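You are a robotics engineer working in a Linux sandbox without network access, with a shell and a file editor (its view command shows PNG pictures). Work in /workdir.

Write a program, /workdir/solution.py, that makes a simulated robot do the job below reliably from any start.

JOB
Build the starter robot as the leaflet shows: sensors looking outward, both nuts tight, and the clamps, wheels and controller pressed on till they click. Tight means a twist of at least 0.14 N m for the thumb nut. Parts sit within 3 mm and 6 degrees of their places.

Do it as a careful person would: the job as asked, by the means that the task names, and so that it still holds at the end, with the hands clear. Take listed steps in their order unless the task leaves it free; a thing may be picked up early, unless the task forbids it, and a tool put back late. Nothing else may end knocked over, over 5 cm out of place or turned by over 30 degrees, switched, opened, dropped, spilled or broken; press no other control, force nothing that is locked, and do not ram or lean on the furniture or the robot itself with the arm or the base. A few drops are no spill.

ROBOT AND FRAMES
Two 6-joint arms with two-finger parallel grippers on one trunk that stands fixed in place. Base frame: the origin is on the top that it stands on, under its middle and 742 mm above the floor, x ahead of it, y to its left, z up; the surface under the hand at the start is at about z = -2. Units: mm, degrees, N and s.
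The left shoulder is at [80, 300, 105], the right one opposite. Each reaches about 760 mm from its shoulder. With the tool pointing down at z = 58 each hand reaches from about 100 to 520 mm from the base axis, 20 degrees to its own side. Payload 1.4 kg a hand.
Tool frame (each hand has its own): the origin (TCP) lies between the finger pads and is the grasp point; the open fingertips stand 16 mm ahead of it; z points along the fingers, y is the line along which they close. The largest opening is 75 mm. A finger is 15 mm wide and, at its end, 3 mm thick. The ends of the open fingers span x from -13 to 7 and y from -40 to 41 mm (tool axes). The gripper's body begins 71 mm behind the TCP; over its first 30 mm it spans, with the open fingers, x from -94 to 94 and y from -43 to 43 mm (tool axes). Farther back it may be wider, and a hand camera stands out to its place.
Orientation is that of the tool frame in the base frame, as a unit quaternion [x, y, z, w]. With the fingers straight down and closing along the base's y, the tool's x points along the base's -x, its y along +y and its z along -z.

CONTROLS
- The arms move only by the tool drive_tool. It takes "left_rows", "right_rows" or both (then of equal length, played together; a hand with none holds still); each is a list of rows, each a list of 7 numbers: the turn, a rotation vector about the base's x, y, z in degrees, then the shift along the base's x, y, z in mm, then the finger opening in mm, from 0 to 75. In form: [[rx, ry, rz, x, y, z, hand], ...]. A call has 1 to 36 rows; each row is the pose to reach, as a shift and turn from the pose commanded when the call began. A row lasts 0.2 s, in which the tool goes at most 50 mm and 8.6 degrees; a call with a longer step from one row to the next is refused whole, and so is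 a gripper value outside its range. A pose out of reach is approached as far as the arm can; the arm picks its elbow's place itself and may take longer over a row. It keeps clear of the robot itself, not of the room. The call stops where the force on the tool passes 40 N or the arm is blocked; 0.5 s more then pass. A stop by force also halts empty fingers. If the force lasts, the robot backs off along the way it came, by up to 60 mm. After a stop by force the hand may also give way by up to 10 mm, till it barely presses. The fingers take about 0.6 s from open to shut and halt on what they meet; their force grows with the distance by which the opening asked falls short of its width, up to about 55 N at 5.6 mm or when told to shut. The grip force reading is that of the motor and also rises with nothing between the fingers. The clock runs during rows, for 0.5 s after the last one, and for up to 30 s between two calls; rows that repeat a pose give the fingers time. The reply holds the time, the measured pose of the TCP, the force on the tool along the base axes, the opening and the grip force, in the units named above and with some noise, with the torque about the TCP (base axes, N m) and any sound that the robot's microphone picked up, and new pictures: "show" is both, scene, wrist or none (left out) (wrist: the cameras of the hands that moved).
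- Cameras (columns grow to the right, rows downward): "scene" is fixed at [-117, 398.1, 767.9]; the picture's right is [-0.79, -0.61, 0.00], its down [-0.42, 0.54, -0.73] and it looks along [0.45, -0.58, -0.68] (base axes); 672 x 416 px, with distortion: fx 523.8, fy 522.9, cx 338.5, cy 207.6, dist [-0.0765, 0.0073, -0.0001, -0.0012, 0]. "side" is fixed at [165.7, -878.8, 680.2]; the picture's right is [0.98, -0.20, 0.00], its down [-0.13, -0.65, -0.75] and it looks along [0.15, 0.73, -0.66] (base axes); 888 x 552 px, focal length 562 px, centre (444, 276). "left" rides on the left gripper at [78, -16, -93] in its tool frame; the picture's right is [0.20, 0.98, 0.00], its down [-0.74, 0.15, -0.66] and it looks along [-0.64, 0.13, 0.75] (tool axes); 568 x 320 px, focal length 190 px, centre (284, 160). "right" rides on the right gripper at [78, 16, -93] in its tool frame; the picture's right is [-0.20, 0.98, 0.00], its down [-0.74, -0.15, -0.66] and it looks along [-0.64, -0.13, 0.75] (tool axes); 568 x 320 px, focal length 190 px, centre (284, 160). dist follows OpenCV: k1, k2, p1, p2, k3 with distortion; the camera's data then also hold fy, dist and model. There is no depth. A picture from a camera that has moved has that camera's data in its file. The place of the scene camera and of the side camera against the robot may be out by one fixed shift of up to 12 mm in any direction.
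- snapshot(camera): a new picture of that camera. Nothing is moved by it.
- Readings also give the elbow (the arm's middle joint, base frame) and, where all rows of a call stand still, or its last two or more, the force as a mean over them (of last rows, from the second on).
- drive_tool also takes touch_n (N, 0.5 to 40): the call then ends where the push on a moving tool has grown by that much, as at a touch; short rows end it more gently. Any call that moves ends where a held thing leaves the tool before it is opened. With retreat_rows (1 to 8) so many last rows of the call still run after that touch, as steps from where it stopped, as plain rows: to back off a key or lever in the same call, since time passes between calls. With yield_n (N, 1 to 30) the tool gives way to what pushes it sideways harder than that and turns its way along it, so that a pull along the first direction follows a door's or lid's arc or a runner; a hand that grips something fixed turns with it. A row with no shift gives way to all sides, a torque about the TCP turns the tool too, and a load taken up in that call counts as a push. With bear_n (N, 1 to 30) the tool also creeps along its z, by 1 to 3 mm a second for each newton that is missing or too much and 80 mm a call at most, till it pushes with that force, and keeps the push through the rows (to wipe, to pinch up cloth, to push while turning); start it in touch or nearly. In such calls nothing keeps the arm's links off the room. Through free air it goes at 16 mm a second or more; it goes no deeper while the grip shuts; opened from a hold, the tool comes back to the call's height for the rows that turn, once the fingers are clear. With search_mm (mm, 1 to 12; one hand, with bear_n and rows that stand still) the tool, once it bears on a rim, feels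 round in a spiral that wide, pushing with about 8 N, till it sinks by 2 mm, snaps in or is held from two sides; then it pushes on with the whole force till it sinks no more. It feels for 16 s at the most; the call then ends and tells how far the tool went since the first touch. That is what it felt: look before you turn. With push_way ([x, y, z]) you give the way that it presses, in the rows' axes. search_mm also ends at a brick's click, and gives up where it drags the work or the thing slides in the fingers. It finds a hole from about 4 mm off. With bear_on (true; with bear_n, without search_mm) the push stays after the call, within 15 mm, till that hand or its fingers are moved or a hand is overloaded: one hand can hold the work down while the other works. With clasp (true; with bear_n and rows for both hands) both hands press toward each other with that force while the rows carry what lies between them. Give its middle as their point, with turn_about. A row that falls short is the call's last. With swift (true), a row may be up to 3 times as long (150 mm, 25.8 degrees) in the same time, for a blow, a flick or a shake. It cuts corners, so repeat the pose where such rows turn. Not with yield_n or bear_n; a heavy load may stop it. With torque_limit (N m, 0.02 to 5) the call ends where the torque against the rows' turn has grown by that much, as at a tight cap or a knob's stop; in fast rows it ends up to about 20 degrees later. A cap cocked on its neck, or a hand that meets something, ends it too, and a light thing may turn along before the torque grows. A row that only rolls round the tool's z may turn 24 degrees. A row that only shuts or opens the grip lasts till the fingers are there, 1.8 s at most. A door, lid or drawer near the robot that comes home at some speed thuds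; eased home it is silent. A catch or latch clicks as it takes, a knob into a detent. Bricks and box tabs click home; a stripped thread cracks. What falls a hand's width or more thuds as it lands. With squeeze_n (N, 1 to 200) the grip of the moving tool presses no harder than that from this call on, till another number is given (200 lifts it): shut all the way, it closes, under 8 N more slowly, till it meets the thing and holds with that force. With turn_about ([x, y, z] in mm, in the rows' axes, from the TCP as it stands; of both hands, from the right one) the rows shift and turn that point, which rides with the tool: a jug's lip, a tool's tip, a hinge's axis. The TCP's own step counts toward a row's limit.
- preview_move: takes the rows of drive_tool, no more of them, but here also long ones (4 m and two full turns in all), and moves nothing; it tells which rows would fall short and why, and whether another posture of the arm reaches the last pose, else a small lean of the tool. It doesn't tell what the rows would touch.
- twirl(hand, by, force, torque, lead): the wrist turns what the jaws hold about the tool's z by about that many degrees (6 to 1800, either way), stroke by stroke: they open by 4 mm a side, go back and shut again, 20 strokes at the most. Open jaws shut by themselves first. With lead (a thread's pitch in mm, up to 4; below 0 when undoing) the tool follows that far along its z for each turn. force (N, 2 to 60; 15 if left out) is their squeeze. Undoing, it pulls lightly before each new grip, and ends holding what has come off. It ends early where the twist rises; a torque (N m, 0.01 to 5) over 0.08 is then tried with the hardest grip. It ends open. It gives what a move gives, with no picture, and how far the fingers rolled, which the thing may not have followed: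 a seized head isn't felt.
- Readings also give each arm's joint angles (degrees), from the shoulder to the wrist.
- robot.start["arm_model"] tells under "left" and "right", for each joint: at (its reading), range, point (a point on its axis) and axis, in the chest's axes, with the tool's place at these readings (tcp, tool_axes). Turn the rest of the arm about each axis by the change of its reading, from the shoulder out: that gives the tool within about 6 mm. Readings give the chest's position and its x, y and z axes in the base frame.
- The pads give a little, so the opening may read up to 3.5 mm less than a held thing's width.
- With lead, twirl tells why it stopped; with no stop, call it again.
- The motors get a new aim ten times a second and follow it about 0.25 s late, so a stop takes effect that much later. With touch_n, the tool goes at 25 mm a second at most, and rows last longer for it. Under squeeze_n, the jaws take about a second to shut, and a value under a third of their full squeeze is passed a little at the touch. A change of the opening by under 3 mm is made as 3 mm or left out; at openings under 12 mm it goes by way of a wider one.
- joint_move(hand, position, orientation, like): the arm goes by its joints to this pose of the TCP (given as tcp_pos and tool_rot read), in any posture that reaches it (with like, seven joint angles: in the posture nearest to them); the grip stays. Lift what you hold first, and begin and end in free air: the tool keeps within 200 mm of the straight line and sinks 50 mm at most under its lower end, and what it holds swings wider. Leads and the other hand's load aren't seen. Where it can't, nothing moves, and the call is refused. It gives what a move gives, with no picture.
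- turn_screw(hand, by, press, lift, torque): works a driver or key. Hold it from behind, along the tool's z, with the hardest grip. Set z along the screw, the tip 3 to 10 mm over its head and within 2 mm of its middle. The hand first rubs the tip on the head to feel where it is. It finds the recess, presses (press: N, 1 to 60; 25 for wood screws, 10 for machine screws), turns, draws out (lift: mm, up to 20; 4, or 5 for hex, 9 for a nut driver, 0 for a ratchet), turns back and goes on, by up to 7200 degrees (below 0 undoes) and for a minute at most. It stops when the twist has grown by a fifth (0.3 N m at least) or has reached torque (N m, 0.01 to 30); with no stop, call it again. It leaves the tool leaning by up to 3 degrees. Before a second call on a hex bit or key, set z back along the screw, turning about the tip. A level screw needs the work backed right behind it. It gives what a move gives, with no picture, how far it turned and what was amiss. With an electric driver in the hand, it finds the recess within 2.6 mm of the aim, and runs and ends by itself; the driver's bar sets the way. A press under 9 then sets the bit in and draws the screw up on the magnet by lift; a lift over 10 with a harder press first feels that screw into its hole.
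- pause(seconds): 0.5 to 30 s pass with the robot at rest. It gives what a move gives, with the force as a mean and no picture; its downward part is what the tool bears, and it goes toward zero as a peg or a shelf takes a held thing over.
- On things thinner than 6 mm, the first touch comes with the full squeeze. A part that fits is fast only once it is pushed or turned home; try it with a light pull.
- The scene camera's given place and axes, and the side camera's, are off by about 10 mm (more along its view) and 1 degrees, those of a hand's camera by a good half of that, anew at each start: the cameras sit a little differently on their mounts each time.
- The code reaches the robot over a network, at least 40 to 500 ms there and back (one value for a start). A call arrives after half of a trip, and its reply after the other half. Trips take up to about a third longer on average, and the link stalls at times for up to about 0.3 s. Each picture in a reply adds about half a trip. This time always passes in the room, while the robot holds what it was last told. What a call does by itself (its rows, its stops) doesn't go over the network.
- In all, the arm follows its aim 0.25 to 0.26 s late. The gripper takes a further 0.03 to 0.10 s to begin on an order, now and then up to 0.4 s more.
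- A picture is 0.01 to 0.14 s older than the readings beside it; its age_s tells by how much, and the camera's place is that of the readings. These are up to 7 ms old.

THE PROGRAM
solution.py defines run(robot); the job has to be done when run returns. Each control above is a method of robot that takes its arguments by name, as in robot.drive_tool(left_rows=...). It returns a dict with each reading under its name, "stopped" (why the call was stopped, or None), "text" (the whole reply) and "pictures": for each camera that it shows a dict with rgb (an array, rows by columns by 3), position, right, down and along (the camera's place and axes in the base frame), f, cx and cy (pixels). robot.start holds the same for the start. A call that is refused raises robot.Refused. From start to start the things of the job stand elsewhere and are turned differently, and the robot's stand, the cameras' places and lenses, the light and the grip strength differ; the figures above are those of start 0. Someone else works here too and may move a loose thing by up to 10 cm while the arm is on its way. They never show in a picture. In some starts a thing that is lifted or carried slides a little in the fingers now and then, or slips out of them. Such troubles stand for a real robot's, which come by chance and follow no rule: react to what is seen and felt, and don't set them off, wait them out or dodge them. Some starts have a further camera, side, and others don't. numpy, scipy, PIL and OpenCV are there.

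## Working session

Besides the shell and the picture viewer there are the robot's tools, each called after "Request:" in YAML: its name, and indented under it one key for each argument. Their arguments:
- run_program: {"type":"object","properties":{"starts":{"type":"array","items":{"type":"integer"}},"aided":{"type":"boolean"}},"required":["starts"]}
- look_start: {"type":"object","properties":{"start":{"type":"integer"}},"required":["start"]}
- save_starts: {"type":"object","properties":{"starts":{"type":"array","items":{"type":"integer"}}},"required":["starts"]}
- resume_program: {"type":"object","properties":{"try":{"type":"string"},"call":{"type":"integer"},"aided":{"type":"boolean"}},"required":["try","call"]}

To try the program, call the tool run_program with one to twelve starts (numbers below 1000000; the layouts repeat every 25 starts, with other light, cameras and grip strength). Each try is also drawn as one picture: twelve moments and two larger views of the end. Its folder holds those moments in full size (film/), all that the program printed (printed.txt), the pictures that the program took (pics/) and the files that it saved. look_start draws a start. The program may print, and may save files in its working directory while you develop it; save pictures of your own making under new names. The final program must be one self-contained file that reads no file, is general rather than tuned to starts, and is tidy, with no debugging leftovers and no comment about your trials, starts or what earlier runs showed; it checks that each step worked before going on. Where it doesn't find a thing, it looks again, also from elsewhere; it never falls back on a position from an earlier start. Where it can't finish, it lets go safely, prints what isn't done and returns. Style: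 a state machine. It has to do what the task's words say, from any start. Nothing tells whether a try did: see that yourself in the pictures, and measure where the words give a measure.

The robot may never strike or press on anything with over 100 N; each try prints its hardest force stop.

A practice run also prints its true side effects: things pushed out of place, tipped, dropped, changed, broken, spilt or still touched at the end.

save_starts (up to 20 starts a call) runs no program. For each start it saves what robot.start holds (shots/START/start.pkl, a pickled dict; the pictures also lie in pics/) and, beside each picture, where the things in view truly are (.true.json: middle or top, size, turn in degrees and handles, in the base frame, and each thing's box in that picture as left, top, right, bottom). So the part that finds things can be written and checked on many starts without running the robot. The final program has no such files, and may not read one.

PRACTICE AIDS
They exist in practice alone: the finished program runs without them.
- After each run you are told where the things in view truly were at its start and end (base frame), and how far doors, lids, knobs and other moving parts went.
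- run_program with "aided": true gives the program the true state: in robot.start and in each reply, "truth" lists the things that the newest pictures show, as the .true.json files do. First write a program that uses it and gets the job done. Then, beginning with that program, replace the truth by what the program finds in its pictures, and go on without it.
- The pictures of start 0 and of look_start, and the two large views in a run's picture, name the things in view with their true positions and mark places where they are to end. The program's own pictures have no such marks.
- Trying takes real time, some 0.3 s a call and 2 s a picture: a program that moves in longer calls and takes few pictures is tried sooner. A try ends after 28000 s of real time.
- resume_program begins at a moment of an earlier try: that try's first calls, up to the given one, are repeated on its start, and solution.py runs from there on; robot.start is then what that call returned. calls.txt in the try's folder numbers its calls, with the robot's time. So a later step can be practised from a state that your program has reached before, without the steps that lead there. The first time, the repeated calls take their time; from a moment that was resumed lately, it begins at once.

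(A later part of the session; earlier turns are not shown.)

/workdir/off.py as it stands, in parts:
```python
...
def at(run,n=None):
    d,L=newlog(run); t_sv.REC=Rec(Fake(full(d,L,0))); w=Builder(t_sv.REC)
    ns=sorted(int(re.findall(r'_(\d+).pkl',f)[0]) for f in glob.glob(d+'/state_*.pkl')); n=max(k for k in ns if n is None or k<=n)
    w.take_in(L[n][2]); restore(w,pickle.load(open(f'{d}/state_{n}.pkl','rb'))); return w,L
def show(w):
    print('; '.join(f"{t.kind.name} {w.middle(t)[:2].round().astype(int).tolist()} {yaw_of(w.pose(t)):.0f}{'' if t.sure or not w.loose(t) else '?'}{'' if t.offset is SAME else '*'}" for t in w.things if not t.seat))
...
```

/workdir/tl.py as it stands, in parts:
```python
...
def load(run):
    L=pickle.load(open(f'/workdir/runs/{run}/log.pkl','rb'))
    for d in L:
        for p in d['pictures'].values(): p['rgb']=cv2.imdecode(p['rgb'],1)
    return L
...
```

View /tmp/m.png

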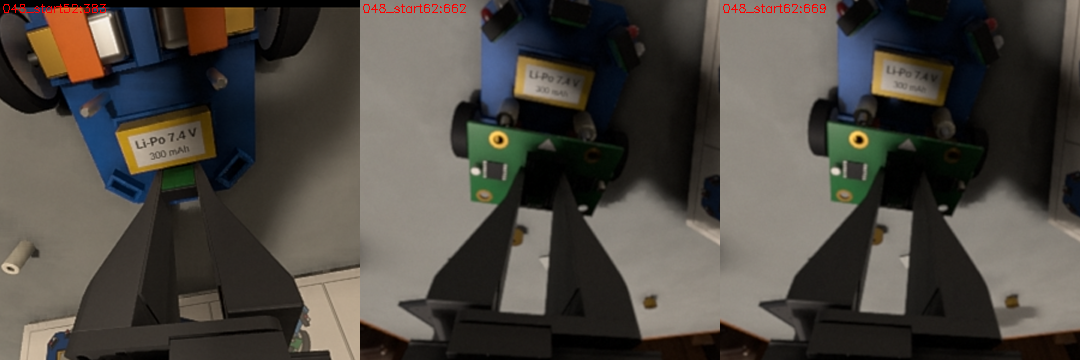

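```bash
cd /workdir; sed -n 1,186p src/d_picture.py
```

```text
# ------------------------------------------------------------------ matching solids with a picture

OPPONENT = np.array([[1 / 3, 1 / 3, 1 / 3], [1, -1, 0], [0.5, 0.5, -1]], np.float32)


def tones(colours):
    """Log brightness, red against green and yellow against blue."""
    return np.log(colours + 0.06) @ OPPONENT.T


class Picture:
    """A camera's picture, freed of distortion and scaled so that the table is about (1, 1, 1)."""

    def __init__(self, data):
        some = data["rgb"][::3, ::3].reshape(-1, 3).astype(float)
        pale = some[np.argsort(2 * some.min(1) - some.max(1))[len(some) * 3 // 5:]]
        white = np.maximum(np.median(pale, 0), 20)
        self.rgb = (data["rgb"] / white).astype(np.float32)
        self.f, self.centre = data["f"], np.array([data["cx"], data["cy"]]) - 0.5
        if "dist" in data:
            lens = np.array([[self.f, 0, self.centre[0]], [0, self.f, self.centre[1]], [0, 0, 1]])
            self.rgb = cv2.undistort(self.rgb, lens, np.array(data["dist"], float))
        self.size = np.array(self.rgb.shape[1::-1])

    def project(self, points):
        return points[..., :2] / np.maximum(points[..., 2:], 1e-3) * self.f + self.centre

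    def rays(self, pixels):
        return np.c_[(pixels - self.centre) / self.f, np.ones(len(pixels))]

    def holds(self, pixels, margin=2):
        return ((pixels > margin) & (pixels < self.size - 1 - margin)).all(-1)

    def sample(self, pixels):
        return cv2.remap(self.rgb, pixels.astype(np.float32), None, cv2.INTER_CUBIC, borderMode=cv2.BORDER_REPLICATE)


def render(scene, rays, up):
    """What the rays meet among (solid, pose) pairs: its index or -1, its depth and its shaded colour."""
    nearest, owner, colour = np.full(len(rays), 1e-4), np.full(len(rays), -1), np.ones((len(rays), 3))
    for index, (solid, pose) in enumerate(scene):
        nearness, faces = solid.cast(pose, rays)
        hit = np.flatnonzero(nearness > nearest)
        light = 0.62 + solid.normals[faces[hit]] @ (pose[:3, :3].T @ (0.28 * up - (0, 0, 0.13)))
        nearest[hit], owner[hit], colour[hit] = nearness[hit], index, solid.colours[faces[hit]] * light[:, None]
    return owner, 1 / nearest, colour


class Match:
    """The edges that one solid of a scene should show, and the edges that the picture has near them."""

    PITCH = 0.5

    def __init__(self, picture, scene, index, up, reach, gloss=0.0):
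        solid, pose = scene[index]
        self.picture, self.reach = picture, reach
        edges, shares = solid.outline(pose, 2 / picture.f)
        points = solid.on_edges(edges, shares)
        seen = carry(pose, points)
        pixels = picture.project(seen)
        along = unit(picture.project(carry(pose, solid.on_edges(edges, shares + 0.01))) - pixels)
        across = along[:, ::-1] * (1, -1)
        owner, depth, colour = render(scene, picture.rays(np.vstack([pixels + k * across for k in (-0.05, 0.05, -0.9, 0.9)])), up)
        glared = tones(np.minimum(colour + gloss * (owner == index)[:, None], 1.5)).reshape(4, -1, 3)
        owner, depth, colour = owner.reshape(4, -1), depth.reshape(4, -1), tones(colour).reshape(4, -1, 3)
        contrast, glare = (colour[3] - colour[2]) * (1, 2, 2), (glared[3] - glared[2]) * (1, 2, 2)
        hidden = ((depth[2:] < seen[:, 2] - 4) & (owner[2:] != index)).any(0) | (depth[:2].min(0) < seen[:, 2] - 0.8)
        keep = ~hidden & picture.holds(pixels) & (length(contrast) > 0.1) & (length(colour[1] - colour[0]) > 0.05)
        self.count = int(keep.sum())
        self.edges, self.shares = edges[keep], shares[keep]
        self.points, self.pixels, self.across = points[keep], pixels[keep], across[keep]
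        self.offsets, self.strengths = np.zeros((self.count, 1)), np.zeros((self.count, 1))
        self.trust = np.clip(length(contrast[keep]) / 0.8, 0.3, 1)
        if self.count:
            self.find_edges(along[keep], contrast[keep], glare[keep])

    def find_edges(self, along, contrast, glare):
        """The strongest steps of colour across each edge point, weighed by their likeness to those expected, with or without glare."""
        steps = np.arange(-self.reach - 2, self.reach + 2.1, self.PITCH)
        line = self.pixels[:, None] + steps[:, None] * self.across[:, None]
        profile = np.maximum(sum(self.picture.sample(line + k * along[:, None]) for k in (-1, 0, 1)) / 3, 0)
        slope = length(profile[:, 4:-2] - profile[:, 2:-4])
        tone = tones(profile)
        change = (tone[:, 7:-1] - tone[:, 1:-7]) * (1, 2, 2)
        before, here, after = slope[:, :-2], slope[:, 1:-1], slope[:, 2:]
        clear = (here / (0.03 + 0.05 * profile[:, 4:-4].mean(2))) ** 2
        agreement = np.max([share * (change * unit(step)[:, None]).sum(2) / np.maximum(length(change), 0.4 * length(step)[:, None] + 1e-6)
                            for share, step in ((1, contrast), (0.9, glare))], 0)
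        doubt = np.clip(0.6 - 0.8 * length(contrast)[:, None], 0.03, 1)
        strength = clear / (1 + clear) * (doubt + (1 - doubt) * np.clip(agreement, 0, 1) ** 2)
        strength *= (here > before) & (here >= after)
        strength *= here / np.maximum(ndimage.maximum_filter1d(here * (strength > 0.3), 11, axis=1), here + 1e-6)
        places = steps[4:-4] + self.PITCH * (after - before) / np.maximum(2 * (2 * here - before - after), 1e-6)
        best = np.argsort(-strength, axis=1)[:, :2 + int(self.reach) // 2]
        self.offsets = np.clip(np.take_along_axis(places, best, 1), -self.reach, self.reach)
        self.strengths = np.take_along_axis(strength, best, 1)

    def moved(self, pose):
        """How far across itself each edge point lies with the solid at pose, and how that follows the pose."""
        seen = carry(pose, self.points)
        moves = ((self.picture.project(seen) - self.pixels) * self.across).sum(1)
        pull = np.c_[self.across, -(self.across * seen[:, :2]).sum(1) / seen[:, 2]] * (self.picture.f / seen[:, 2:])
        pull = pull @ pose[:3, :3]
        return moves, np.c_[np.cross(self.points, pull) * RAD, pull]

    def pull(self, pose, blur):
        """The normal equations (6 x 6 and 6) for a step of the pose, in its own frame, toward the edges."""
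        moves, slopes = self.moved(pose)
        misses = self.offsets - moves[:, None]
        shares = self.strengths * np.exp(-0.5 * (misses / blur) ** 2)
        shares *= (self.trust / (shares.sum(1) + 0.15) / (0.7 + blur ** 2))[:, None]
        return (slopes.T * shares.sum(1)) @ slopes, slopes.T @ (shares * misses).sum(1)

    def votes(self, moves, blur):
        """The summed support for each row of moves of the edge points."""
        steps = np.arange(-self.reach - 1, self.reach + 1.1, self.PITCH)
        table = (self.strengths[:, None] * np.exp(-0.5 * ((self.offsets[:, None] - steps[:, None]) / blur) ** 2)).max(2)
        table[:, [0, -1]] = 0
        cells = np.clip(np.rint((moves - steps[0]) / self.PITCH).astype(int), 0, len(steps) - 1)
        return table[np.arange(self.count), cells] @ self.trust

    def support(self, pose, blur=0.8):
        """The share of the edges that the picture bears out with the solid at pose: of all, and in the weakest direction."""
        misses = self.offsets - self.moved(pose)[0][:, None]
        borne = (self.strengths * np.exp(-0.5 * (misses / blur) ** 2)).max(1) * self.trust
        facing = np.cos(np.arctan2(*self.across.T) - np.arange(0, 180, 15)[:, None] * RAD) ** 4
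        return borne.sum() / (self.trust.sum() + 1), (facing @ borne / (facing @ self.trust + 0.3)).min()


@dataclass
class Sighting:
    """A solid's pose in a camera, the share of its edges that was seen, and normal equations for a step from the guess."""
    pose: np.ndarray
    support: float = 0.0
    weakest: float = 0.0
    count: int = 0
    weight: np.ndarray = None
    pull: np.ndarray = None

    def step(self, solid, doubt):
        """The likeliest step from a guess with this covariance; next to nothing is made of the solid's apparent size."""
        return doubt @ np.linalg.solve(np.eye(6) + self.weight @ (doubt + 8 * shape_doubt(solid, self.pose)), self.pull)


def sight(picture, scene, index, up, doubt, gloss=0.0):
    """Fits one solid of the scene to the picture, from a pose that is known up to the covariance doubt."""
    scene = list(scene)
    solid, guess = scene[index]
    pose, firmness = guess, np.linalg.inv(doubt + np.eye(6) * 1e-4)
    middle = carry(pose, solid.middle)
    slide = picture.f / middle[2] * np.c_[np.eye(2), -middle[:2] / middle[2]] @ pose[:3, :3] @ restep(shift(*solid.middle))[3:]
    scatter = slide @ doubt @ slide.T + np.eye(2) * 0.1
    stages = [(5, (1.8, 1.4, 1.1)), (3, (0.9, 0.7, 0.6, 0.6))]
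    if np.trace(scatter) > 2:
        reach = int(min(3 * np.sqrt(np.trace(scatter)) + 2, 30))
        match = Match(picture, scene, index, up, reach, gloss)
        if match.count < 8:
            return Sighting(pose)
        moves = np.mgrid[-reach:reach + 1:1.3, -reach:reach + 1:1.3].reshape(2, -1).T
        blur = np.clip(np.sqrt(np.trace(doubt[:3, :3])) * RAD * solid.radius * picture.f / middle[2], 1.2, 3)
        oddness = (moves @ np.linalg.inv(scatter) * moves).sum(1)
        move = moves[(match.votes(moves @ match.across.T, blur) / (1 + oddness / 30)).argmax()]
        pose = pose @ to_pose(doubt @ slide.T @ np.linalg.solve(scatter, move))
        stages = [(9, (3.5, 3, 2.5))] * int(blur > 1.5) + stages
    for reach, blurs in stages:
        scene[index] = solid, pose
        match = Match(picture, scene, index, up, reach, gloss)
        if match.count < 8:
            return Sighting(pose)
        for blur in blurs:
            weight, pull = match.pull(pose, blur)
            pose = pose @ to_pose(np.linalg.solve(weight + firmness, pull + firmness @ to_step(inv(pose) @ guess)))
    weight, pull = match.pull(pose, 0.6)
    soften = np.linalg.inv(np.eye(6) + weight @ shape_doubt(solid, pose))
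    return Sighting(pose, *match.support(pose), match.count, soften @ weight, soften @ (pull + weight @ to_step(inv(guess) @ pose)))


def shape_doubt(solid, pose):
    """The covariance that slightly wrong edges leave in a fitted pose, most of all in its depth and slant."""
    ray, share = solid.middle - inv(pose)[:3, 3], 0.6 / np.median(solid.high - solid.low)
    along, about, doubt = np.outer(unit(ray), unit(ray)), restep(shift(*-solid.middle)), np.zeros((6, 6))
    doubt[:3, :3] = (share ** 2 * (np.eye(3) - along) + (0.2 / solid.radius) ** 2 * along) / RAD ** 2
    doubt[3:, 3:] = 0.1 ** 2 * np.eye(3) + share ** 2 * np.outer(ray, ray)
    return about @ doubt @ about.T
```

```bash
cd /workdir; python3 d.py 048_start68 0 1012 | grep -E "drag|rake|clear|TROUB" | cut -c1-110 | uniq | head -60; cat src/j_plans.py
```

```text
135 TROUBLE Unhandy('no hand can take the clamp') [('choose', 2815), ('choose', 2560), ('plan', 2027)] 
135 drag clamp [ 638.6 -105.1 -5.7] 0 43.31975211608028 [ 0.5 0.2 -0.8] 14 
145 dragged 21.8 [-65.1 -54.6 0. ] [-58.4 -49.5 -4.7] 
228 TROUBLE Unhandy('no hand can take the clamp') [('choose', 2815), ('choose', 2560), ('plan', 2027)] 
228 drag clamp [ 763.8 -239.6 -5.1] 0 72 [ 0.8 -0.6 -0.3] 13 
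238 raked [-45. 0. 0.] 
240 TROUBLE Unhandy('no hand can take the clamp') [('choose', 2815), ('choose', 2560), ('plan', 2027)] 
240 drag clamp [ 701.9 -230.2 -4.8] 0 43.27807150433614 [ 0.7 -0.1 -0.7] 14 
248 dragged 28.5 [-14.8 83.7 0. ] [-14. 81.5 1.3] 
253 TROUBLE Unhandy('no hand can take the clamp') [('choose', 2815), ('choose', 2560), ('plan', 2027)] 
253 drag clamp [ 685.9 -151.1 -5. ] 0 43.1311210642192 [ 0.6 0.1 -0.8] 14 
265 dragged 28.5 [-85. 0. 0.] [-87.3 -3.4 -4.7] 
382 TROUBLE Unhandy('no hand can take the wheel') [('choose', 2815), ('choose', 2560), ('plan', 2027)] 
382 drag wheel [749.4 -5.3 12.5] 0 0 [ 0.9 -0.2 -0.4] 43 
392 raked [-34.5 -28.9 0. ] 
424 TROUBLE Unhandy('no hand can take the wheel') [('choose', 2815), ('choose', 2560), ('plan', 2027)] 
424 drag wheel [740.7 -44.5 12.4] 0 55.2670012978773 [ 0.8 0.3 -0.5] 44 
435 dragged 38.9 [-39.1 -32.8 0. ] [-40.3 -31.9 -5.2] 
495 TROUBLE Unhandy('no hand can take the battery') [('choose', 2815), ('choose', 2560), ('plan', 2027)] 
495 drag battery [ 643.1 -212. -3.8] 0 62.11875586184374 [ 0.5 0.1 -0.9] 15 
506 dragged 46.2 [-79.9 29.1 0. ] [-77.7 26.4 -4.3] 
780 TROUBLE Unhandy('no hand can take the spacer') [('choose', 2815), ('choose', 2560), ('plan', 2027)] 
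780 drag spacer [693.3 -0.7 1. ] 0 25.88139242557793 [ 0.7 0.3 -0.6] 24 
788 TROUBLE Trouble('something keeps the fingers from the spacer') [('draw_near', 2624), ('drag', 2175), ('str
790 TROUBLE Unhandy('no hand can take the spacer') [('choose', 2815), ('choose', 2560), ('plan', 2027)] 
790 drag spacer [687.2 0.4 1.1] 0 25.86031589557672 [ 0.7 -0.3 -0.6] 24 
799 TROUBLE Trouble('something keeps the fingers from the spacer') [('draw_near', 2624), ('drag', 2175), ('str
801 TROUBLE Unhandy('no hand can take the spacer') [('choose', 2815), ('choose', 2560), ('plan', 2027)] 
801 drag spacer [690.8 -1.1 1.1] 0 25.855309159317358 [ 0.7 0.3 -0.6] 24 
812 dragged 11.1 [-79.9 -29.1 0. ] [-80. -28.2 -3.2] 
871 TROUBLE Unhandy('no hand can take the spacer') [('choose', 2815), ('choose', 2560), ('plan', 2027)] 
871 drag spacer [787.7 75.2 1.3] 0 72 [ 0.9 -0.4 -0.2] 23 
881 raked [-42.3 15.4 0. ] 
885 TROUBLE Unhandy('no hand can take the spacer') [('choose', 2815), ('choose', 2560), ('plan', 2027)] 
885 drag spacer [783.3 87.4 -4.7] 0 72 [ 1. -0. -0.2] 11 
891 raked [-42.3 15.4 0. ] 
895 TROUBLE Unhandy('no hand can take the spacer') [('choose', 2815), ('choose', 2560), ('plan', 2027)] 
895 drag spacer [780.5 87.6 -4.7] 0 72 [ 1. -0. -0.2] 11 
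902 raked [-42.3 15.4 0. ] 
903 TROUBLE Unhandy('no hand can take the spacer') [('choose', 2815), ('choose', 2560), ('plan', 2027)] 
903 drag spacer [751.6 91.7 -4.7] 0 0 [ 0.7 -0.4 -0.6] 11 
912 raked [-42.3 15.4 0. ] 
913 TROUBLE Unhandy('no hand can take the spacer') [('choose', 2815), ('choose', 2560), ('plan', 2027)] 
913 drag spacer [711.9 109.2 -4.8] 0 27.136599136674022 [ 0.7 -0.1 -0.7] 12 
922 dragged 10.7 [-79.9 29.1 0. ] [-79.1 29.5 -1.4] 
997 TROUBLE Unhandy('no hand can take the deck') [('choose', 2815), ('choose', 2560), ('plan', 2027)] 
997 drag deck [ 797.3 -156. 6. ] 0 72 [ 1. -0.2 -0.2] 21 
1006 raked [-22.5 39. 0. ] 
1011 TROUBLE Unhandy('no hand can take the deck') [('choose', 2815), ('choose', 2560), ('plan', 2027)] 
1011 TROUBLE Trouble('the deck is out of reach') [('draw_near', 2632)] 
1011 TROUBLE Unhandy('no hand can take the deck') [('choose', 2815), ('choose', 2560), ('plan', 2027)] 
# ------------------------------------------------------------------ choosing arms, grasps and places

LOOSE, HOVER = 3.0, 50.0
RELAY_COST = 12.0
WRIST = (-44, 0, -240, 1)
FOOTPRINT = np.vstack([np.linspace(a, b, 9) for a, b in itertools.pairwise(
    [(30, -60, 0), (46, -44, 0), (59, 8, 0), (59, 48, 0), (46, 60, 0), (0, 60, 0), (-46, 60, 0), (-59, 48, 0), (-59, 8, 0), (-46, -44, 0), (-30, -60, 0), (30, -60, 0)])])
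ELBOW_ROOM = np.vstack([FOOTPRINT[::5], [(x, y, 0) for x in (-80, 80) for y in (5, 28, 50)]])
HULL_CORNERS = HAND_HULL.corners[ConvexHull(HAND_HULL.corners).vertices]


@dataclass(eq=False)
class Stance:
    """How an arm holds a part at a station: the grasp, the twin of the part that it is taken on, and the fingers' opening."""
    station: "Station"
    arm: Arm
    grasp: Grasp
    twin: np.ndarray
    gap: float
    cost: float = 0.0

    @property
    def tool(self):
        return self.station.pose @ self.twin @ self.grasp.tool


class Station:
    """A pose of a part and the ways in which the arms can hold it there; their room is checked when they are asked for."""

    def __init__(self, room, kind, pose, obstacles, cost=0.0, seat=None, rest=None, lies=None):
        self.room, self.kind, self.pose, self.obstacles, self.checked = room, kind, pose, obstacles, {}
        self.seat, self.rest, self.lies = seat, rest, lies
        self.tools = (pose @ np.array(kind.twins))[None] @ np.array([grasp.tool for grasp in kind.grasps])[:, None]
        self.hovers, self.way_in = self.tools @ shift(z=-HOVER), shift(z=12)
        lean = np.arccos(np.clip(-self.tools[..., 2, 2], -1, 1)) / RAD
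        cost = cost + (lean / (11 if seat else kind.easy_tilt)) ** 2 + np.array([grasp.pinch.cost / 2 for grasp in kind.grasps])[:, None]
        cost = cost + room.dice.uniform(0, 4 * room.setbacks, cost.shape)
        if seat:
            chassis = pose @ inv(seat.pose)
            self.hovers = shift(*chassis[:3, :3] @ seat.way * (seat.entry + 3) + (0, 0, 25)) @ self.tools
            self.tools = shift(*chassis[:3, :3] @ seat.way * seat.short) @ self.tools
            self.way_in = shift(*chassis[:3, :3] @ seat.way * (seat.entry + 7 - seat.short))
            flat_view = np.maximum(0.72 - self.tools[..., 2, :3] @ (0.6, 0, -0.8), 0) * seat.way[2]
            cost = cost + 1 - self.tools[..., :2, 0] @ unit(chassis[:2, 3] - pose[:2, 3]) + (flat_view / 0.05) ** 2
        height = (self.tools[..., 2, :3] @ HULL_CORNERS.T).min(-1) + self.tools[..., 2, 3] - room.world.table
        possible, self.costs = (lean < (3 if seat and seat.hold == "thread" else 42 + kind.easy_tilt)) & (height > 2), []
        for arm in room.arms:
            postures = [inverse(arm.hand, tools) - room.world.state[FIRST[arm.hand] + OFFSETS] for tools in (self.tools, self.hovers)]
            spare = np.minimum(*map(joint_room, postures))
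            cramped = np.maximum(16 - spare, 0) ** 2 / 40 + np.maximum(postures[0][..., 2] - 134, 0) ** 2 / 5
            near, wrist = (length(point[..., :2] - BASE[room.other(arm).hand][:2]) for point in (pose[:, 3], self.hovers @ WRIST))
            crowded = np.maximum(320 - near, 0) / 6 + np.maximum(220 - wrist, 0) / 2
            self.costs.append(np.where(possible & (spare > 4) & (wrist > 130), cost + cramped + crowded, np.inf))
        self.bounds = np.min(self.costs, axis=2)

    def surcharge(self, costs):
        """Adds to what each arm's stances cost."""
        self.costs = [old + new for old, new in zip(self.costs, costs)]
        self.bounds = np.min(self.costs, axis=2)

    def best(self, side, index):
        """The cheapest stance with room for this arm and grasp, or None."""
        if (side, index) not in self.checked:
            arm, grasp, costs = self.room.arms[side], self.kind.grasps[index], self.costs[side][index]
            pinch, best = grasp.pinch, None
            rooms = {LOOSE: 0} if self.seat else {pinch.room: 0, pinch.room / 2: pinch.room / 2}
            for twin, (room, extra) in itertools.product(np.argsort(costs), rooms.items()):
                if costs[twin] + extra >= (best.cost if best else np.inf):
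                    continue
                tool, hover = self.room.over_floor(self.tools[index, twin], pinch), self.hovers[index, twin]
                raised = tool[2, 3] - self.tools[index, twin, 2, 3]
                spare = AMPLE if raised < 7 else -1
                for pose in (tool, between(tool, hover, 0.3), hover, self.way_in @ tool):
                    spare = min(spare, self.room.clearance(arm, pose, pinch.width + room, self.obstacles)) if spare > -1 else spare
                cost = costs[twin] + extra + 6 * max(1.5 - spare, 0) + 20 * (raised > 5)
                if spare > (-0.5 if self.seat else 0.5) and cost < (best.cost if best else np.inf):
                    best = Stance(self, arm, grasp, self.kind.twins[twin], pinch.width + room, cost)
            self.checked[side, index] = best
            self.bounds[side, index] = best.cost if best else np.inf
        return self.checked[side, index]


class InHand:
    """Stands for the station of a part that an arm holds already."""

    def __init__(self, arm):
        self.bounds = np.full((len(HANDS), len(arm.held.kind.grasps)), np.inf)
        misses = [length(to_step(arm.held.offset @ grasp.tool)) for grasp in arm.held.kind.grasps]
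        key = HANDS.index(arm.hand), np.argmin(misses)
        self.bounds[key], self.checked = 0, {key: Stance(self, arm, arm.grasp, SAME, 0)}

    def best(self, side, index):
        return self.checked[side, index]


def carry_costs(heres, theres):
    """The least that it can cost to carry a part from each of some stations to each of others."""
    bounds = np.array([there.bounds for there in theres]).reshape(len(theres), -1)
    return np.array([(here.bounds.ravel() + bounds).min(1) for here in heres])


def settle(here, there):
    """The two stances that seem cheapest for a carry, or None if they had yet to be checked."""
    key = np.unravel_index((here.bounds + there.bounds).argmin(), here.bounds.shape)
    if key in here.checked and key in there.checked:
        return here.best(*key), there.best(*key)
    if here.best(*key):
        there.best(*key)
    return None


def first_carry(starts, goals, relays=(), stops=0):
    """The cost and the first two stances of the cheapest way from a start to a goal with so many stops at relays."""
    legs = list(zip([starts] + [[take for _, take in relays]] * stops, [[put for put, _ in relays]] * stops + [goals]))
    while starts and goals and (relays or not stops):
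        totals, sources = np.zeros(len(starts)), []
        for heres, theres in legs:
            costs = totals[:, None] + carry_costs(heres, theres)
            totals = costs.min(0)
            sources.append(costs.argmin(0))
        if np.isinf(totals.min()):
            break
        index, carries = totals.argmin(), []
        for (heres, theres), source in zip(legs[::-1], sources[::-1]):
            carries.append(settle(heres[source[index]], theres[index]))
            index = source[index]
        if all(carries):
            return totals.min(), carries[-1]
    return np.inf, None


def best_stance(stations):
    """The cheapest stance at any of these stations, or None."""
    while np.isfinite((station := min(stations, key=lambda station: station.bounds.min())).bounds.min()):
        if stances := settle(station, station):
            return stances[0]
    return None


def near_side(points):
    """The pinches on the near side of a part with these points, in a frame at its top whose x leads away from the arm."""
    def width(depth):
        return np.ptp(np.r_[0, points[points[:, 0] < depth, 1]])

    pinches = [Pinch(shift(-short, 0, -drop) @ turn(y=-lean), min(2 * np.abs(points[:, 1]).max(), 60),
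                     3 * short - 3 * drop + 25 * (width(12 - short) - width(5.5 - short)))
               for short, drop, lean in itertools.product((0, 3, 6, 9, 13), (2, 6), (0, 3, 5, 6.5, 8))]
    return Kind("near side of a part", 0, MOTOR, pinches=pinches)


def awkwardness(chassis):
    """How badly the chassis stands for one hand to work on its rear while the other holds its front."""
    rear, front, costs = carry(chassis, (0, 45, 0))[:2], carry(chassis, (0, -17, 0))[:2], []
    for worker, helper in itertools.permutations(BASE[hand][:2] for hand in HANDS):
        strains = np.maximum(np.abs([length(rear - worker) - 320, length(front - helper) - 440]) - (60, 90), 0) / 25
        facing = np.arccos(np.clip(unit(front - rear) @ unit(unit(helper - front) + unit(rear - worker)), -1, 1)) / RAD
        costs.append(strains @ strains + (facing / 20) ** 2)
    return min(costs)


class Planner(Surveyor):
    @property
    def chassis(self):
        return self.all_of(KINDS["chassis"])[0]

    def over_floor(self, tool, pinch):
        """The tool's pose, raised as far as its fingertips need to clear the floor of the pinch."""
        lowest = carry(tool, finger_shape(round(pinch.gap))[0].corners)[:, 2].min()
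        return shift(z=max(self.world.table + pinch.floor - lowest, 0)) @ tool

    def room_at(self, points, *ignored):
        """How far each of these points on the table is from the nearest thing."""
        outlines = [carry(pose, kind.skeleton) for kind, pose in self.obstacles(*ignored)]
        outlines += [FOOTED.skeleton(15), CELLS[self.unexplained() > 0.25]]
        behind = carry(inv(self.pose(self.leaflet)), points)[:, 1] > -30
        return KDTree(np.vstack(outlines)[:, :2]).query(points[:, :2])[0] * (self.kit_area(points) > 0.4) * ~behind

    def free_spots(self, kind, *ignored):
        """Roomy places that were seen to be bare and that one arm or both reach well, each with a cost."""
        room = self.room_at(CELLS, *ignored) - kind.solid.radius
        strain = [(np.maximum(np.abs(length(CELLS[:, :2] - BASE[hand][:2]) - 330) - 70, 0) / 50) ** 2 for hand in HANDS]
        cost = np.where(room > 18, (np.maximum(70 - room, 0) / 25) ** 2 + 30 * np.maximum(0.8 - self.shown, 0), np.inf)
        cost += length(CELLS - self.middle(self.chassis)) / 150
        spots = {}
        for wanted in (*strain, sum(strain)):
            total = cost + wanted
            for _ in range(3):
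                spots[total.argmin()] = cost[total.argmin()]
                total = np.where(length(CELLS - CELLS[total.argmin()]) < 60, np.inf, total)
        return [(CELLS[index], cost) for index, cost in spots.items()]

    def relays(self, kind, *ignored):
        """Pairs of stations at which a part can be put down, if need be leaning so that it tips upright, and taken again."""
        obstacles, pairs = self.obstacles(*ignored), []
        for ((x, y, _), cost), (rest, leans) in itertools.product(self.free_spots(kind, *ignored), kind.stands()):
            for yaw in np.arange(0, kind.period(rest), 45):
                lies = shift(x, y, self.world.table) @ turn(z=yaw) @ rest
                take = Station(self, kind, lies, obstacles)
                for lean in leans:
                    pose = lies @ turn(*lean)
                    pose = shift(z=self.world.table - carry(pose, kind.solid.corners)[:, 2].min()) @ pose
                    pairs.append((Station(self, kind, pose, obstacles, RELAY_COST + cost + (length(lean) / 9) ** 2, rest=rest, lies=lies), take))
        return pairs

    def seat_stations(self, seats):
        """The stations of those seats to which nothing on the table bars the way."""
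        chassis, others = self.pose(self.chassis), self.obstacles(self.chassis, *self.fitted)

        def free(seat):
            poses = [chassis @ shift(*np.multiply(seat.way, height)) @ seat.pose for height in (2, seat.entry, seat.entry + 9)]
            return all(gap_between((seat.kind.solid, seat.kind.skeleton), (kind.solid, kind.skeleton), inv(pose) @ other) > 4
                       for pose in poses for kind, other in others)

        return [Station(self, seat.kind, chassis @ seat.pose, self.obstacles(), seat=seat) for seat in seats if free(seat)]

    def plan_slide(self):
        """The part by which to slide the chassis over the table to a handier pose, and the stances at both ends."""
        handle = next((thing for thing in self.fitted if thing.kind is KINDS["deck"]), self.chassis)
        built, start = [self.chassis, *self.fitted], self.pose(self.chassis)
        offset, steps = inv(start) @ self.pose(handle), np.arange(-150, 151, 15)
        moves = [(shift(x, y) @ start @ turn(z=yaw), np.hypot(x, y) / 60 + abs(yaw) / 90)
                 for x in steps for y in steps for yaw in range(-105, 106, 15) if np.hypot(x, y) + abs(yaw) >= 30]
        rooms = self.room_at(np.vstack([carry(pose, ELBOW_ROOM) for pose, _ in moves]), *built).reshape(len(moves), -1).min(1)
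        costs = [cost + awkwardness(pose) + max(25 - room, 0) ** 2 / 30 for (pose, cost), room in zip(moves, rooms)]
        moves = [(costs[index], moves[index][0]) for index in np.argsort(costs)]
        moves = moves[:200] + moves[200:3000:6]
        swept = [carry(between(start, pose, share), FOOTPRINT) for _, pose in moves for share in np.linspace(0, 1, 9)]
        rooms = self.room_at(np.reshape(swept, (-1, 3)), *built).reshape(-1, 9, len(FOOTPRINT)).min(2)
        tight = np.maximum(np.minimum(rooms[:, 0], 16) - rooms.min(1), 0) ** 2 / 12 + 4 * (rooms[:, 1:] < 4).sum(1) ** 2
        obstacles = self.obstacles(*built)
        goals = [Station(self, handle.kind, moves[index][1] @ offset, obstacles, moves[index][0] + tight[index])
                 for index in np.argsort([cost for cost, _ in moves] + tight)[:120]]
        here = Station(self, handle.kind, start @ offset, self.obstacles(handle))
        here.surcharge([np.inf if arm.held else 0 for arm in self.arms])
        stances = first_carry([here], goals)[1]
        if not stances:
            raise Trouble("the chassis cannot be brought to a handier place")
        log("slide", stances[0].arm.hand, apart(start, stances[1].station.pose @ inv(offset)), round(awkwardness(start)), round(awkwardness(stances[1].station.pose @ inv(offset))), round(stances[1].cost))
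        return handle, *stances

    def stance_at(self, kind, pose, *ignored):
        """The best stance for taking hold of a part at this pose."""
        if stance := best_stance([Station(self, kind, pose, self.obstacles(*ignored))]):
            return stance
        raise Awkward(f"no hand gets at the {kind.name}")

    def drag_cost(self, thing, step):
        """How far from the arms and how near to tall things a part gets by this step, and how close it passes others."""
        points, over = carry(self.pose(thing), thing.kind.skeleton), self.middle(thing)[None] + step + (0, 0, 100)
        tall = min(FIXTURES.distance(over, 150), LEAFLET.distance(carry(inv(self.pose(self.leaflet)), over), 150))
        rooms = self.room_at(np.vstack(np.linspace(points, points + step, 6)), thing).reshape(6, -1).min(1)
        far = np.maximum(length(over - list(BASE.values())).min() - np.array([500, 650]), 0).sum()
        return far - tall - min(rooms[-1], 25) + 3 * np.maximum(6 - rooms, 0).sum()

    def tip_pinch(self, thing, obstacles):
        """The stance in which the very fingertips pinch the near side of a part, or None."""
        points, stations = carry(self.pose(thing), thing.kind.skeleton), []
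        for hand, slant in itertools.product(HANDS, (0, -12, 12, -25, 25)):
            x, y, _ = self.middle(thing) - BASE[hand]
            top = shift(*self.middle(thing)[:2], points[:, 2].max()) @ turn(z=np.arctan2(y, x) / RAD + slant)
            stations.append(Station(self, near_side(carry(inv(top), points)), top, obstacles))
        return best_stance(stations)

    def tip_behind(self, thing, step, obstacles):
        """The stance in which a fingertip stands behind a part so as to push it along this step, or None."""
        points, middle = carry(self.pose(thing), thing.kind.skeleton), self.middle(thing)
        rim = middle * (1, 1, 0) + unit(step) * ((points - middle) @ unit(step)).min()
        spots = (10, self.world.table + 6, 0), (8, points[:, 2].max() - 1, 6)
        return best_stance([Station(self, RAKE, shift(*rim - behind * unit(step)) @ shift(z=height),
                                    [*obstacles, (thing.kind, shift(z=-overlap) @ self.pose(thing))], overlap) for behind, height, overlap in spots])

    def bold_obstacles(self, thing, boldness):
        """The things round a part, with the margin kept from the leaflet cut by so many mm, and that from the others by less."""
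        aside = shift(-boldness * np.sign(carry(inv(self.pose(self.leaflet)), self.middle(thing))[0]), boldness)
        return [(kind, pose @ aside if kind.solid is LEAFLET else shift(z=-boldness / 3) @ pose) for kind, pose in self.obstacles(thing)]

    def plan_drag(self, thing, obstacles):
        """A stance in which to draw or rake a part that no hand can take, and the step, or None."""
        pinch = self.drags % 4 and self.tip_pinch(thing, obstacles)
        steps = [carry(turn(z=angle), (reach, 0, 0)) for angle in range(0, 360, 20) for reach in ((22, 42, 85) if pinch else (45,))]
        for step in sorted(steps, key=lambda step: self.drag_cost(thing, step))[:len(steps) // 3]:
            stance = pinch or self.tip_behind(thing, step, obstacles)
            for share in (1, 0.6) * bool(stance):
                arm, end = stance.arm, shift(*share * step) @ self.over_floor(stance.tool, stance.grasp.pinch)
                if joint_room(arm.joints_for(end)) > 3 and self.clearance(arm, end, stance.gap, obstacles) > -1:
                    return stance, share * step
        return None

    def plan_rest(self, arm):
        """The stance in which to put down what an arm holds."""
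        stances = first_carry([InHand(arm)], [put for put, _ in self.relays(arm.held.kind)])[1]
        if not stances:
            raise Trouble(f"there is no place to put the {arm.held.kind.name}")
        return stances[1]

    def plan(self, seats):
        """The part to take next for one of these seats, and the stances to take it and to put it."""
        kind = seats[0].kind
        starts = ({InHand(arm): arm.held for arm in self.arms if arm.held} or
                  {Station(self, kind, self.pose(thing), self.obstacles(thing), 5 * (not thing.sure)): thing
                   for thing in self.all_of(kind) if self.loose(thing)})
        goals, relays = self.seat_stations(seats), None
        if not first_carry(goals, goals)[1]:
            raise Awkward(f"no hand gets at the place of the {kind.name}")
        cost, stances = first_carry(list(starts), goals)
        for stops in (1, 2, 3):
            if cost > (RELAY_COST + 8) * stops ** 2:
                relays = relays or self.relays(kind)
                cost, stances = min((cost, stances), first_carry(list(starts), goals, relays, stops), key=lambda way: way[0])
        if not stances:
            thing = max(starts.values(), key=lambda thing: thing.belief)
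            raise Trouble(f"the {kind.name} cannot be brought to its place") if self.holder(thing) else Unhandy(thing)
        log("plan", kind.name, round(cost), stances[0].arm.hand, self.middle(starts[stances[0].station])[:2], stances[1].station.pose[:2, 3], tilts(stances))
        return starts[stances[0].station], *stances
```

View /workdir/runs/048_start68/film.png

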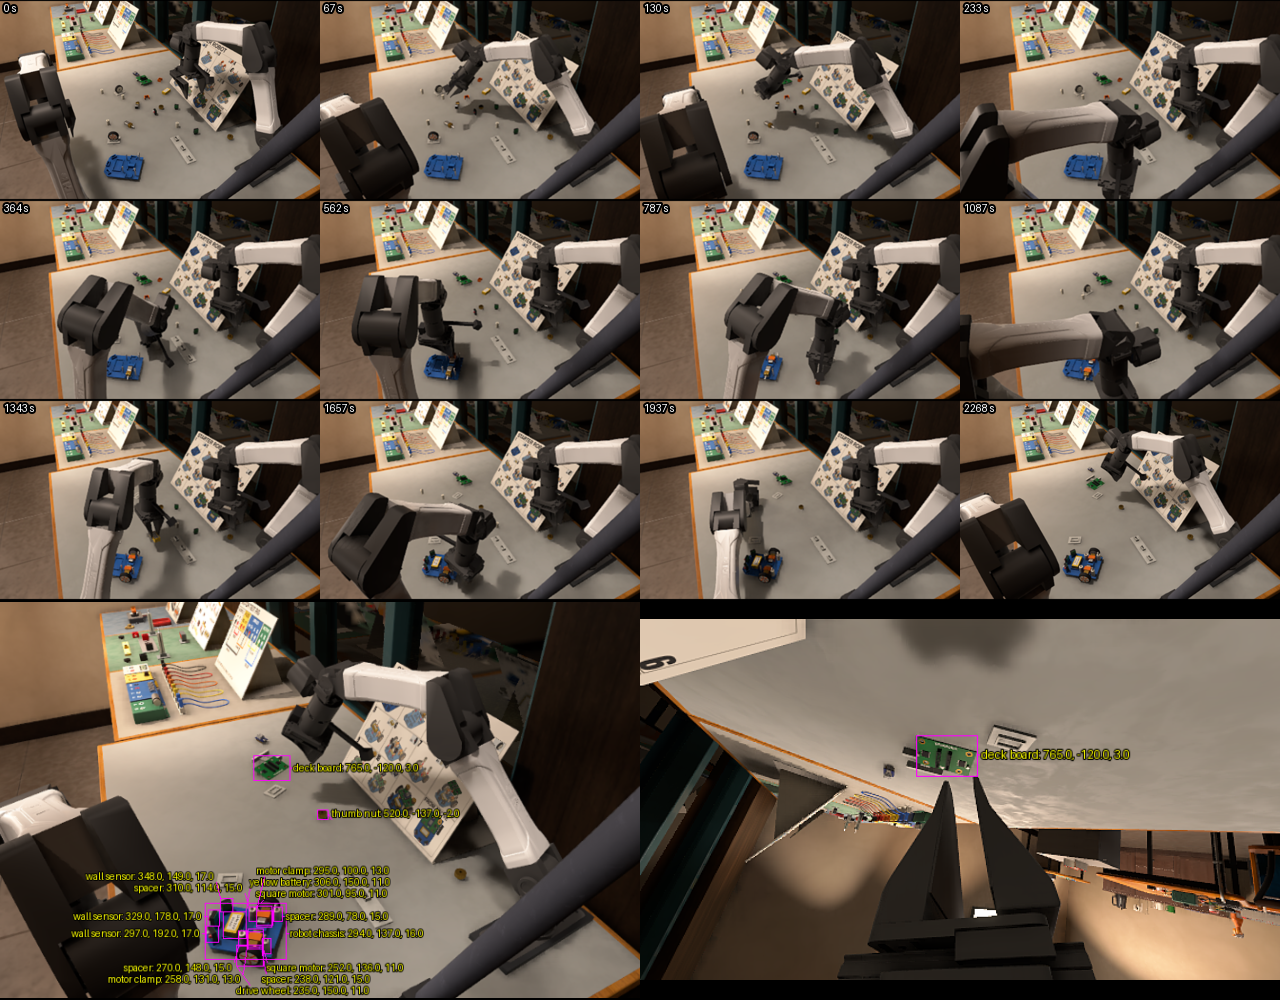

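```bash
cd /workdir; cat t_far.py; ls shots | wc -l; ls shots | sort -n | tail -32 | tr '\n' ' '; cat off.py | head -40; cat t_dr.py
```

```text
import json,glob,numpy as np,sys
def things(s):
    out={}
    for f in glob.glob(f'shots/{s}/pics/*.true.json'):
        j=json.load(open(f)); j=j if isinstance(j,list) else j.get('things',j)
        for t in j: out[(t['name'],tuple(t.get('centre',t.get('top',[0,0,0]))))]=t
    return out
S=sorted(int(s.split('/')[1]) for s in glob.glob('shots/*'))
for lay in range(25):
  row=[]
  for s in [s for s in S if s%25==lay]:
    r=sorted([(min(np.hypot(c[0]-60,c[1]-y) for y in (300,-300)),n.split()[-1]) for (n,c) in things(s) if 'leaflet' not in n])
    row.append(f"{s}: "+' '.join(f'{n}{d:.0f}' for d,n in r if d>615 or d<140))
  print(' | '.join(row))
57
25 26 27 28 29 30 31 32 33 34 35 36 37 38 39 40 41 42 43 44 45 46 47 48 49 57 82 1007 1009 500004 500014 500024 # offline restore: from off import *; w,L=at('039_start12',33)
from t_sv import *
import t_sv
def at(run,n=None):
    d,L=newlog(run); t_sv.REC=Rec(Fake(full(d,L,0))); w=Builder(t_sv.REC)
    ns=sorted(int(re.findall(r'_(\d+).pkl',f)[0]) for f in glob.glob(d+'/state_*.pkl')); n=max(k for k in ns if n is None or k<=n)
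    w.take_in(L[n][2]); restore(w,pickle.load(open(f'{d}/state_{n}.pkl','rb'))); return w,L
def show(w):
    print('; '.join(f"{t.kind.name} {w.middle(t)[:2].round().astype(int).tolist()} {yaw_of(w.pose(t)):.0f}{'' if t.sure or not w.loose(t) else '?'}{'' if t.offset is SAME else '*'}" for t in w.things if not t.seat))
import tl,time
tl.log=lambda *a:print(*a); tl.tilts=tilts
def why(w,arm,T,gap=14,obs=None,load=None):
    b=w.clearance(arm,T,gap,[],load); return round(float(b),1),[(ob[0].name,round(float(v),1)) for ob in (w.obstacles() if obs is None else obs) if (v:=w.clearance(arm,T,gap,[ob],load))<min(b,3)]
def whys(w,s,k=6):
    for side in (0,1):
      c=s.costs[side]
      for j in np.argsort(c.ravel())[:k]:
        i,tw=np.unravel_index(j,c.shape); p=s.kind.grasps[i].pinch; tool=w.over_floor(s.tools[i,tw],p)
        if np.isfinite(c[i,tw]): print(side,round(c[i,tw],1),p.width,tool[:3,2],round(tool[2,3]-s.tools[i,tw,2,3],1),[why(w,w.arms[side],T,p.width+3 if s.seat else p.gap,s.obstacles) for T in (tool,s.hovers[i,tw])])
from off import *
for a in sys.argv[1:]:
  run,n,kind,*rest=a.split(':'); w,L=at(run,int(n)); w.setbacks=0; w.drags=1
  thing=max([t for t in w.all_of(KINDS[kind]) if w.loose(t)],key=lambda t:min(length(w.middle(t)-BASE[h]) for h in HANDS))
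  if rest: w.all_of(KINDS['deck'])[0].kind=KINDS['deck stand'];  w.things=[t for t in w.things if t is thing or not t.kind.pinches or t.seat or t is w.chassis]
  for it in range(6):
    if best_stance([Station(w,thing.kind,w.pose(thing),w.obstacles(thing))]): print('can take'); break
    for b in (0,12,18,24,30):
        t0=time.time(); r=w.plan_drag(thing,b)
        if r or b==30: print(a,w.middle(thing),b,round(time.time()-t0),r and (r[0].station.kind.name[:4],r[0].gap,round(r[0].cost),r[0].tool[:3,2],r[0].arm.joints_for(r[0].tool).round()[2:],r[1]))
        if r: break
    if not r: break
    w.world.put(thing.place,shift(*0.7*r[1])@w.world.pose(thing.place),2)
```

Request:
save_starts:
  starts: [200,201,202,203,204,205,206,207,208,209,210,211,212,213,214,215,216,217,218,219]

```text
shots/200: start.pkl, pics/000_scene.true.json, pics/000_right.true.json, pics/000_left.true.json, pics/000_side.true.json
shots/201: start.pkl, pics/000_scene.true.json, pics/000_right.true.json, pics/000_left.true.json, pics/000_side.true.json
shots/202: start.pkl, pics/000_scene.true.json, pics/000_right.true.json, pics/000_left.true.json, pics/000_side.true.json
shots/203: start.pkl, pics/000_scene.true.json, pics/000_right.true.json, pics/000_left.true.json, pics/000_side.true.json
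shots/204: start.pkl, pics/000_scene.true.json, pics/000_right.true.json, pics/000_left.true.json, pics/000_side.true.json
shots/205: start.pkl, pics/000_scene.true.json, pics/000_right.true.json, pics/000_left.true.json, pics/000_side.true.json
shots/206: start.pkl, pics/000_scene.true.json, pics/000_right.true.json, pics/000_left.true.json, pics/000_side.true.json
shots/207: start.pkl, pics/000_scene.true.json, pics/000_right.true.json, pics/000_left.true.json, pics/000_side.true.json
shots/208: start.pkl, pics/000_scene.true.json, pics/000_right.true.json, pics/000_left.true.json, pics/000_side.true.json
shots/209: start.pkl, pics/000_scene.true.json, pics/000_right.true.json, pics/000_left.true.json, pics/000_side.true.json
shots/210: start.pkl, pics/000_scene.true.json, pics/000_right.true.json, pics/000_left.true.json, pics/000_side.true.json
shots/211: start.pkl, pics/000_scene.true.json, pics/000_right.true.json, pics/000_left.true.json, pics/000_side.true.json
shots/212: start.pkl, pics/000_scene.true.json, pics/000_right.true.json, pics/000_left.true.json, pics/000_side.true.json
shots/213: start.pkl, pics/000_scene.true.json, pics/000_right.true.json, pics/000_left.true.json, pics/000_side.true.json
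shots/214: start.pkl, pics/000_scene.true.json, pics/000_right.true.json, pics/000_left.true.json, pics/000_side.true.json
shots/215: start.pkl, pics/000_scene.true.json, pics/000_right.true.json, pics/000_left.true.json, pics/000_side.true.json
shots/216: start.pkl, pics/000_scene.true.json, pics/000_right.true.json, pics/000_left.true.json, pics/000_side.true.json
shots/217: start.pkl, pics/000_scene.true.json, pics/000_right.true.json, pics/000_left.true.json, pics/000_side.true.json
shots/218: start.pkl, pics/000_scene.true.json, pics/000_right.true.json, pics/000_left.true.json, pics/000_side.true.json
shots/219: start.pkl, pics/000_scene.true.json, pics/000_right.true.json, pics/000_left.true.json, pics/000_side.true.json
```

Request:
save_starts:
  starts: [220,221,222,223,224,225,226,227,228,229,230,231,232,233,234,235,236,237,238,239]

```text
shots/220: start.pkl, pics/000_scene.true.json, pics/000_right.true.json, pics/000_left.true.json, pics/000_side.true.json
shots/221: start.pkl, pics/000_scene.true.json, pics/000_right.true.json, pics/000_left.true.json, pics/000_side.true.json
shots/222: start.pkl, pics/000_scene.true.json, pics/000_right.true.json, pics/000_left.true.json, pics/000_side.true.json
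shots/223: start.pkl, pics/000_scene.true.json, pics/000_right.true.json, pics/000_left.true.json, pics/000_side.true.json
shots/224: start.pkl, pics/000_scene.true.json, pics/000_right.true.json, pics/000_left.true.json, pics/000_side.true.json
shots/225: start.pkl, pics/000_scene.true.json, pics/000_right.true.json, pics/000_left.true.json, pics/000_side.true.json
shots/226: start.pkl, pics/000_scene.true.json, pics/000_right.true.json, pics/000_left.true.json, pics/000_side.true.json
shots/227: start.pkl, pics/000_scene.true.json, pics/000_right.true.json, pics/000_left.true.json, pics/000_side.true.json
shots/228: start.pkl, pics/000_scene.true.json, pics/000_right.true.json, pics/000_left.true.json, pics/000_side.true.json
shots/229: start.pkl, pics/000_scene.true.json, pics/000_right.true.json, pics/000_left.true.json, pics/000_side.true.json
shots/230: start.pkl, pics/000_scene.true.json, pics/000_right.true.json, pics/000_left.true.json, pics/000_side.true.json
shots/231: start.pkl, pics/000_scene.true.json, pics/000_right.true.json, pics/000_left.true.json, pics/000_side.true.json
shots/232: start.pkl, pics/000_scene.true.json, pics/000_right.true.json, pics/000_left.true.json, pics/000_side.true.json
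shots/233: start.pkl, pics/000_scene.true.json, pics/000_right.true.json, pics/000_left.true.json, pics/000_side.true.json
shots/234: start.pkl, pics/000_scene.true.json, pics/000_right.true.json, pics/000_left.true.json, pics/000_side.true.json
shots/235: start.pkl, pics/000_scene.true.json, pics/000_right.true.json, pics/000_left.true.json, pics/000_side.true.json
shots/236: start.pkl, pics/000_scene.true.json, pics/000_right.true.json, pics/000_left.true.json, pics/000_side.true.json
shots/237: start.pkl, pics/000_scene.true.json, pics/000_right.true.json, pics/000_left.true.json, pics/000_side.true.json
shots/238: start.pkl, pics/000_scene.true.json, pics/000_right.true.json, pics/000_left.true.json, pics/000_side.true.json
shots/239: start.pkl, pics/000_scene.true.json, pics/000_right.true.json, pics/000_left.true.json, pics/000_side.true.json
```

Request:
save_starts:
  starts: [240,241,242,243,244,245,246,247,248,249,250,251,252,253,254,255,256,257,258,259]

```text
shots/240: start.pkl, pics/000_scene.true.json, pics/000_right.true.json, pics/000_left.true.json, pics/000_side.true.json
shots/241: start.pkl, pics/000_scene.true.json, pics/000_right.true.json, pics/000_left.true.json, pics/000_side.true.json
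shots/242: start.pkl, pics/000_scene.true.json, pics/000_right.true.json, pics/000_left.true.json, pics/000_side.true.json
shots/243: start.pkl, pics/000_scene.true.json, pics/000_right.true.json, pics/000_left.true.json, pics/000_side.true.json
shots/244: start.pkl, pics/000_scene.true.json, pics/000_right.true.json, pics/000_left.true.json, pics/000_side.true.json
shots/245: start.pkl, pics/000_scene.true.json, pics/000_right.true.json, pics/000_left.true.json, pics/000_side.true.json
shots/246: start.pkl, pics/000_scene.true.json, pics/000_right.true.json, pics/000_left.true.json, pics/000_side.true.json
shots/247: start.pkl, pics/000_scene.true.json, pics/000_right.true.json, pics/000_left.true.json, pics/000_side.true.json
shots/248: start.pkl, pics/000_scene.true.json, pics/000_right.true.json, pics/000_left.true.json, pics/000_side.true.json
shots/249: start.pkl, pics/000_scene.true.json, pics/000_right.true.json, pics/000_left.true.json, pics/000_side.true.json
shots/250: start.pkl, pics/000_scene.true.json, pics/000_right.true.json, pics/000_left.true.json, pics/000_side.true.json
shots/251: start.pkl, pics/000_scene.true.json, pics/000_right.true.json, pics/000_left.true.json, pics/000_side.true.json
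shots/252: start.pkl, pics/000_scene.true.json, pics/000_right.true.json, pics/000_left.true.json, pics/000_side.true.json
shots/253: start.pkl, pics/000_scene.true.json, pics/000_right.true.json, pics/000_left.true.json, pics/000_side.true.json
shots/254: start.pkl, pics/000_scene.true.json, pics/000_right.true.json, pics/000_left.true.json, pics/000_side.true.json
shots/255: start.pkl, pics/000_scene.true.json, pics/000_right.true.json, pics/000_left.true.json, pics/000_side.true.json
shots/256: start.pkl, pics/000_scene.true.json, pics/000_right.true.json, pics/000_left.true.json, pics/000_side.true.json
shots/257: start.pkl, pics/000_scene.true.json, pics/000_right.true.json, pics/000_left.true.json, pics/000_side.true.json
shots/258: start.pkl, pics/000_scene.true.json, pics/000_right.true.json, pics/000_left.true.json, pics/000_side.true.json
shots/259: start.pkl, pics/000_scene.true.json, pics/000_right.true.json, pics/000_left.true.json, pics/000_side.true.json
```

```bash
cd /workdir; cat > t_far2.py <<'E'
import json,glob,numpy as np,sys
from collections import Counter
def things(s):
    out={}
    for f in glob.glob(f'shots/{s}/pics/*.true.json'):
        j=json.load(open(f)); j=j if isinstance(j,list) else j.get('things',j)
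        for t in j: out[(t['name'],tuple(t.get('centre',t.get('top',[0,0,0]))))]=t
    return out
S=sorted(int(s.split('/')[1]) for s in glob.glob('shots/*'))
for lay in range(25):
  row=[]
  for s in [s for s in S if s%25==lay]:
    r=sorted([(min(np.hypot(c[0]-60,c[1]-y) for y in (300,-300)),n.split()[-1]) for (n,c) in things(s) if 'leaflet' not in n])
    row.append(f"{s}:"+','.join(f'{n[:3]}{d:.0f}' for d,n in r[-3:] if d>660) if r[-1][0]>660 else '.')
  print(lay,' '.join(row))
E
python3 t_far2.py; cat > t_tmp.py <<'E'
from off import *
w,L=at('048_start68',997); show(w)
E
python3 t_tmp.py
```

```text
0 . . . . .
1 . . . . .
2 . . . . .
3 . . . . .
4 4:spa681 29:spa681 204:spa681 229:spa681 . 500004:spa681
5 . . . . .
6 . . . . .
7 7:nut832,sen880,sen883 . . 82:nut832,sen880,sen883 . 232:nut832,sen880,sen883 . 1007:nut832,sen880,sen883
8 . . . . .
9 9:cla692,whe715,spa751 . 209:cla692,whe715,spa751 . . .
10 . . . .
11 . . . .
12 . 37:nut700 . .
13 . . . .
14 14:sen703 . . 239:sen703 .
15 . . . .
16 . . . .
17 . . . .
18 . . . 243:boa730,whe735,spa755
19 . . . .
20 . . . .
21 . . . .
22 . . . .
23 . . . .
24 24:cla692,bat706 49:cla692,bat706 224:cla682 249:cla692,bat706 500024:cla692,bat706
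leaflet [501, -358] 177; strip [282, -84] 176; chassis [306, 139] 142; nut [539, -128] 3; deck [797, -156] -175; nut [241, -275] -3; controller [891, -144] 103?; wheel stand [442, 126] 154; wheel stand [683, -69] 29
```

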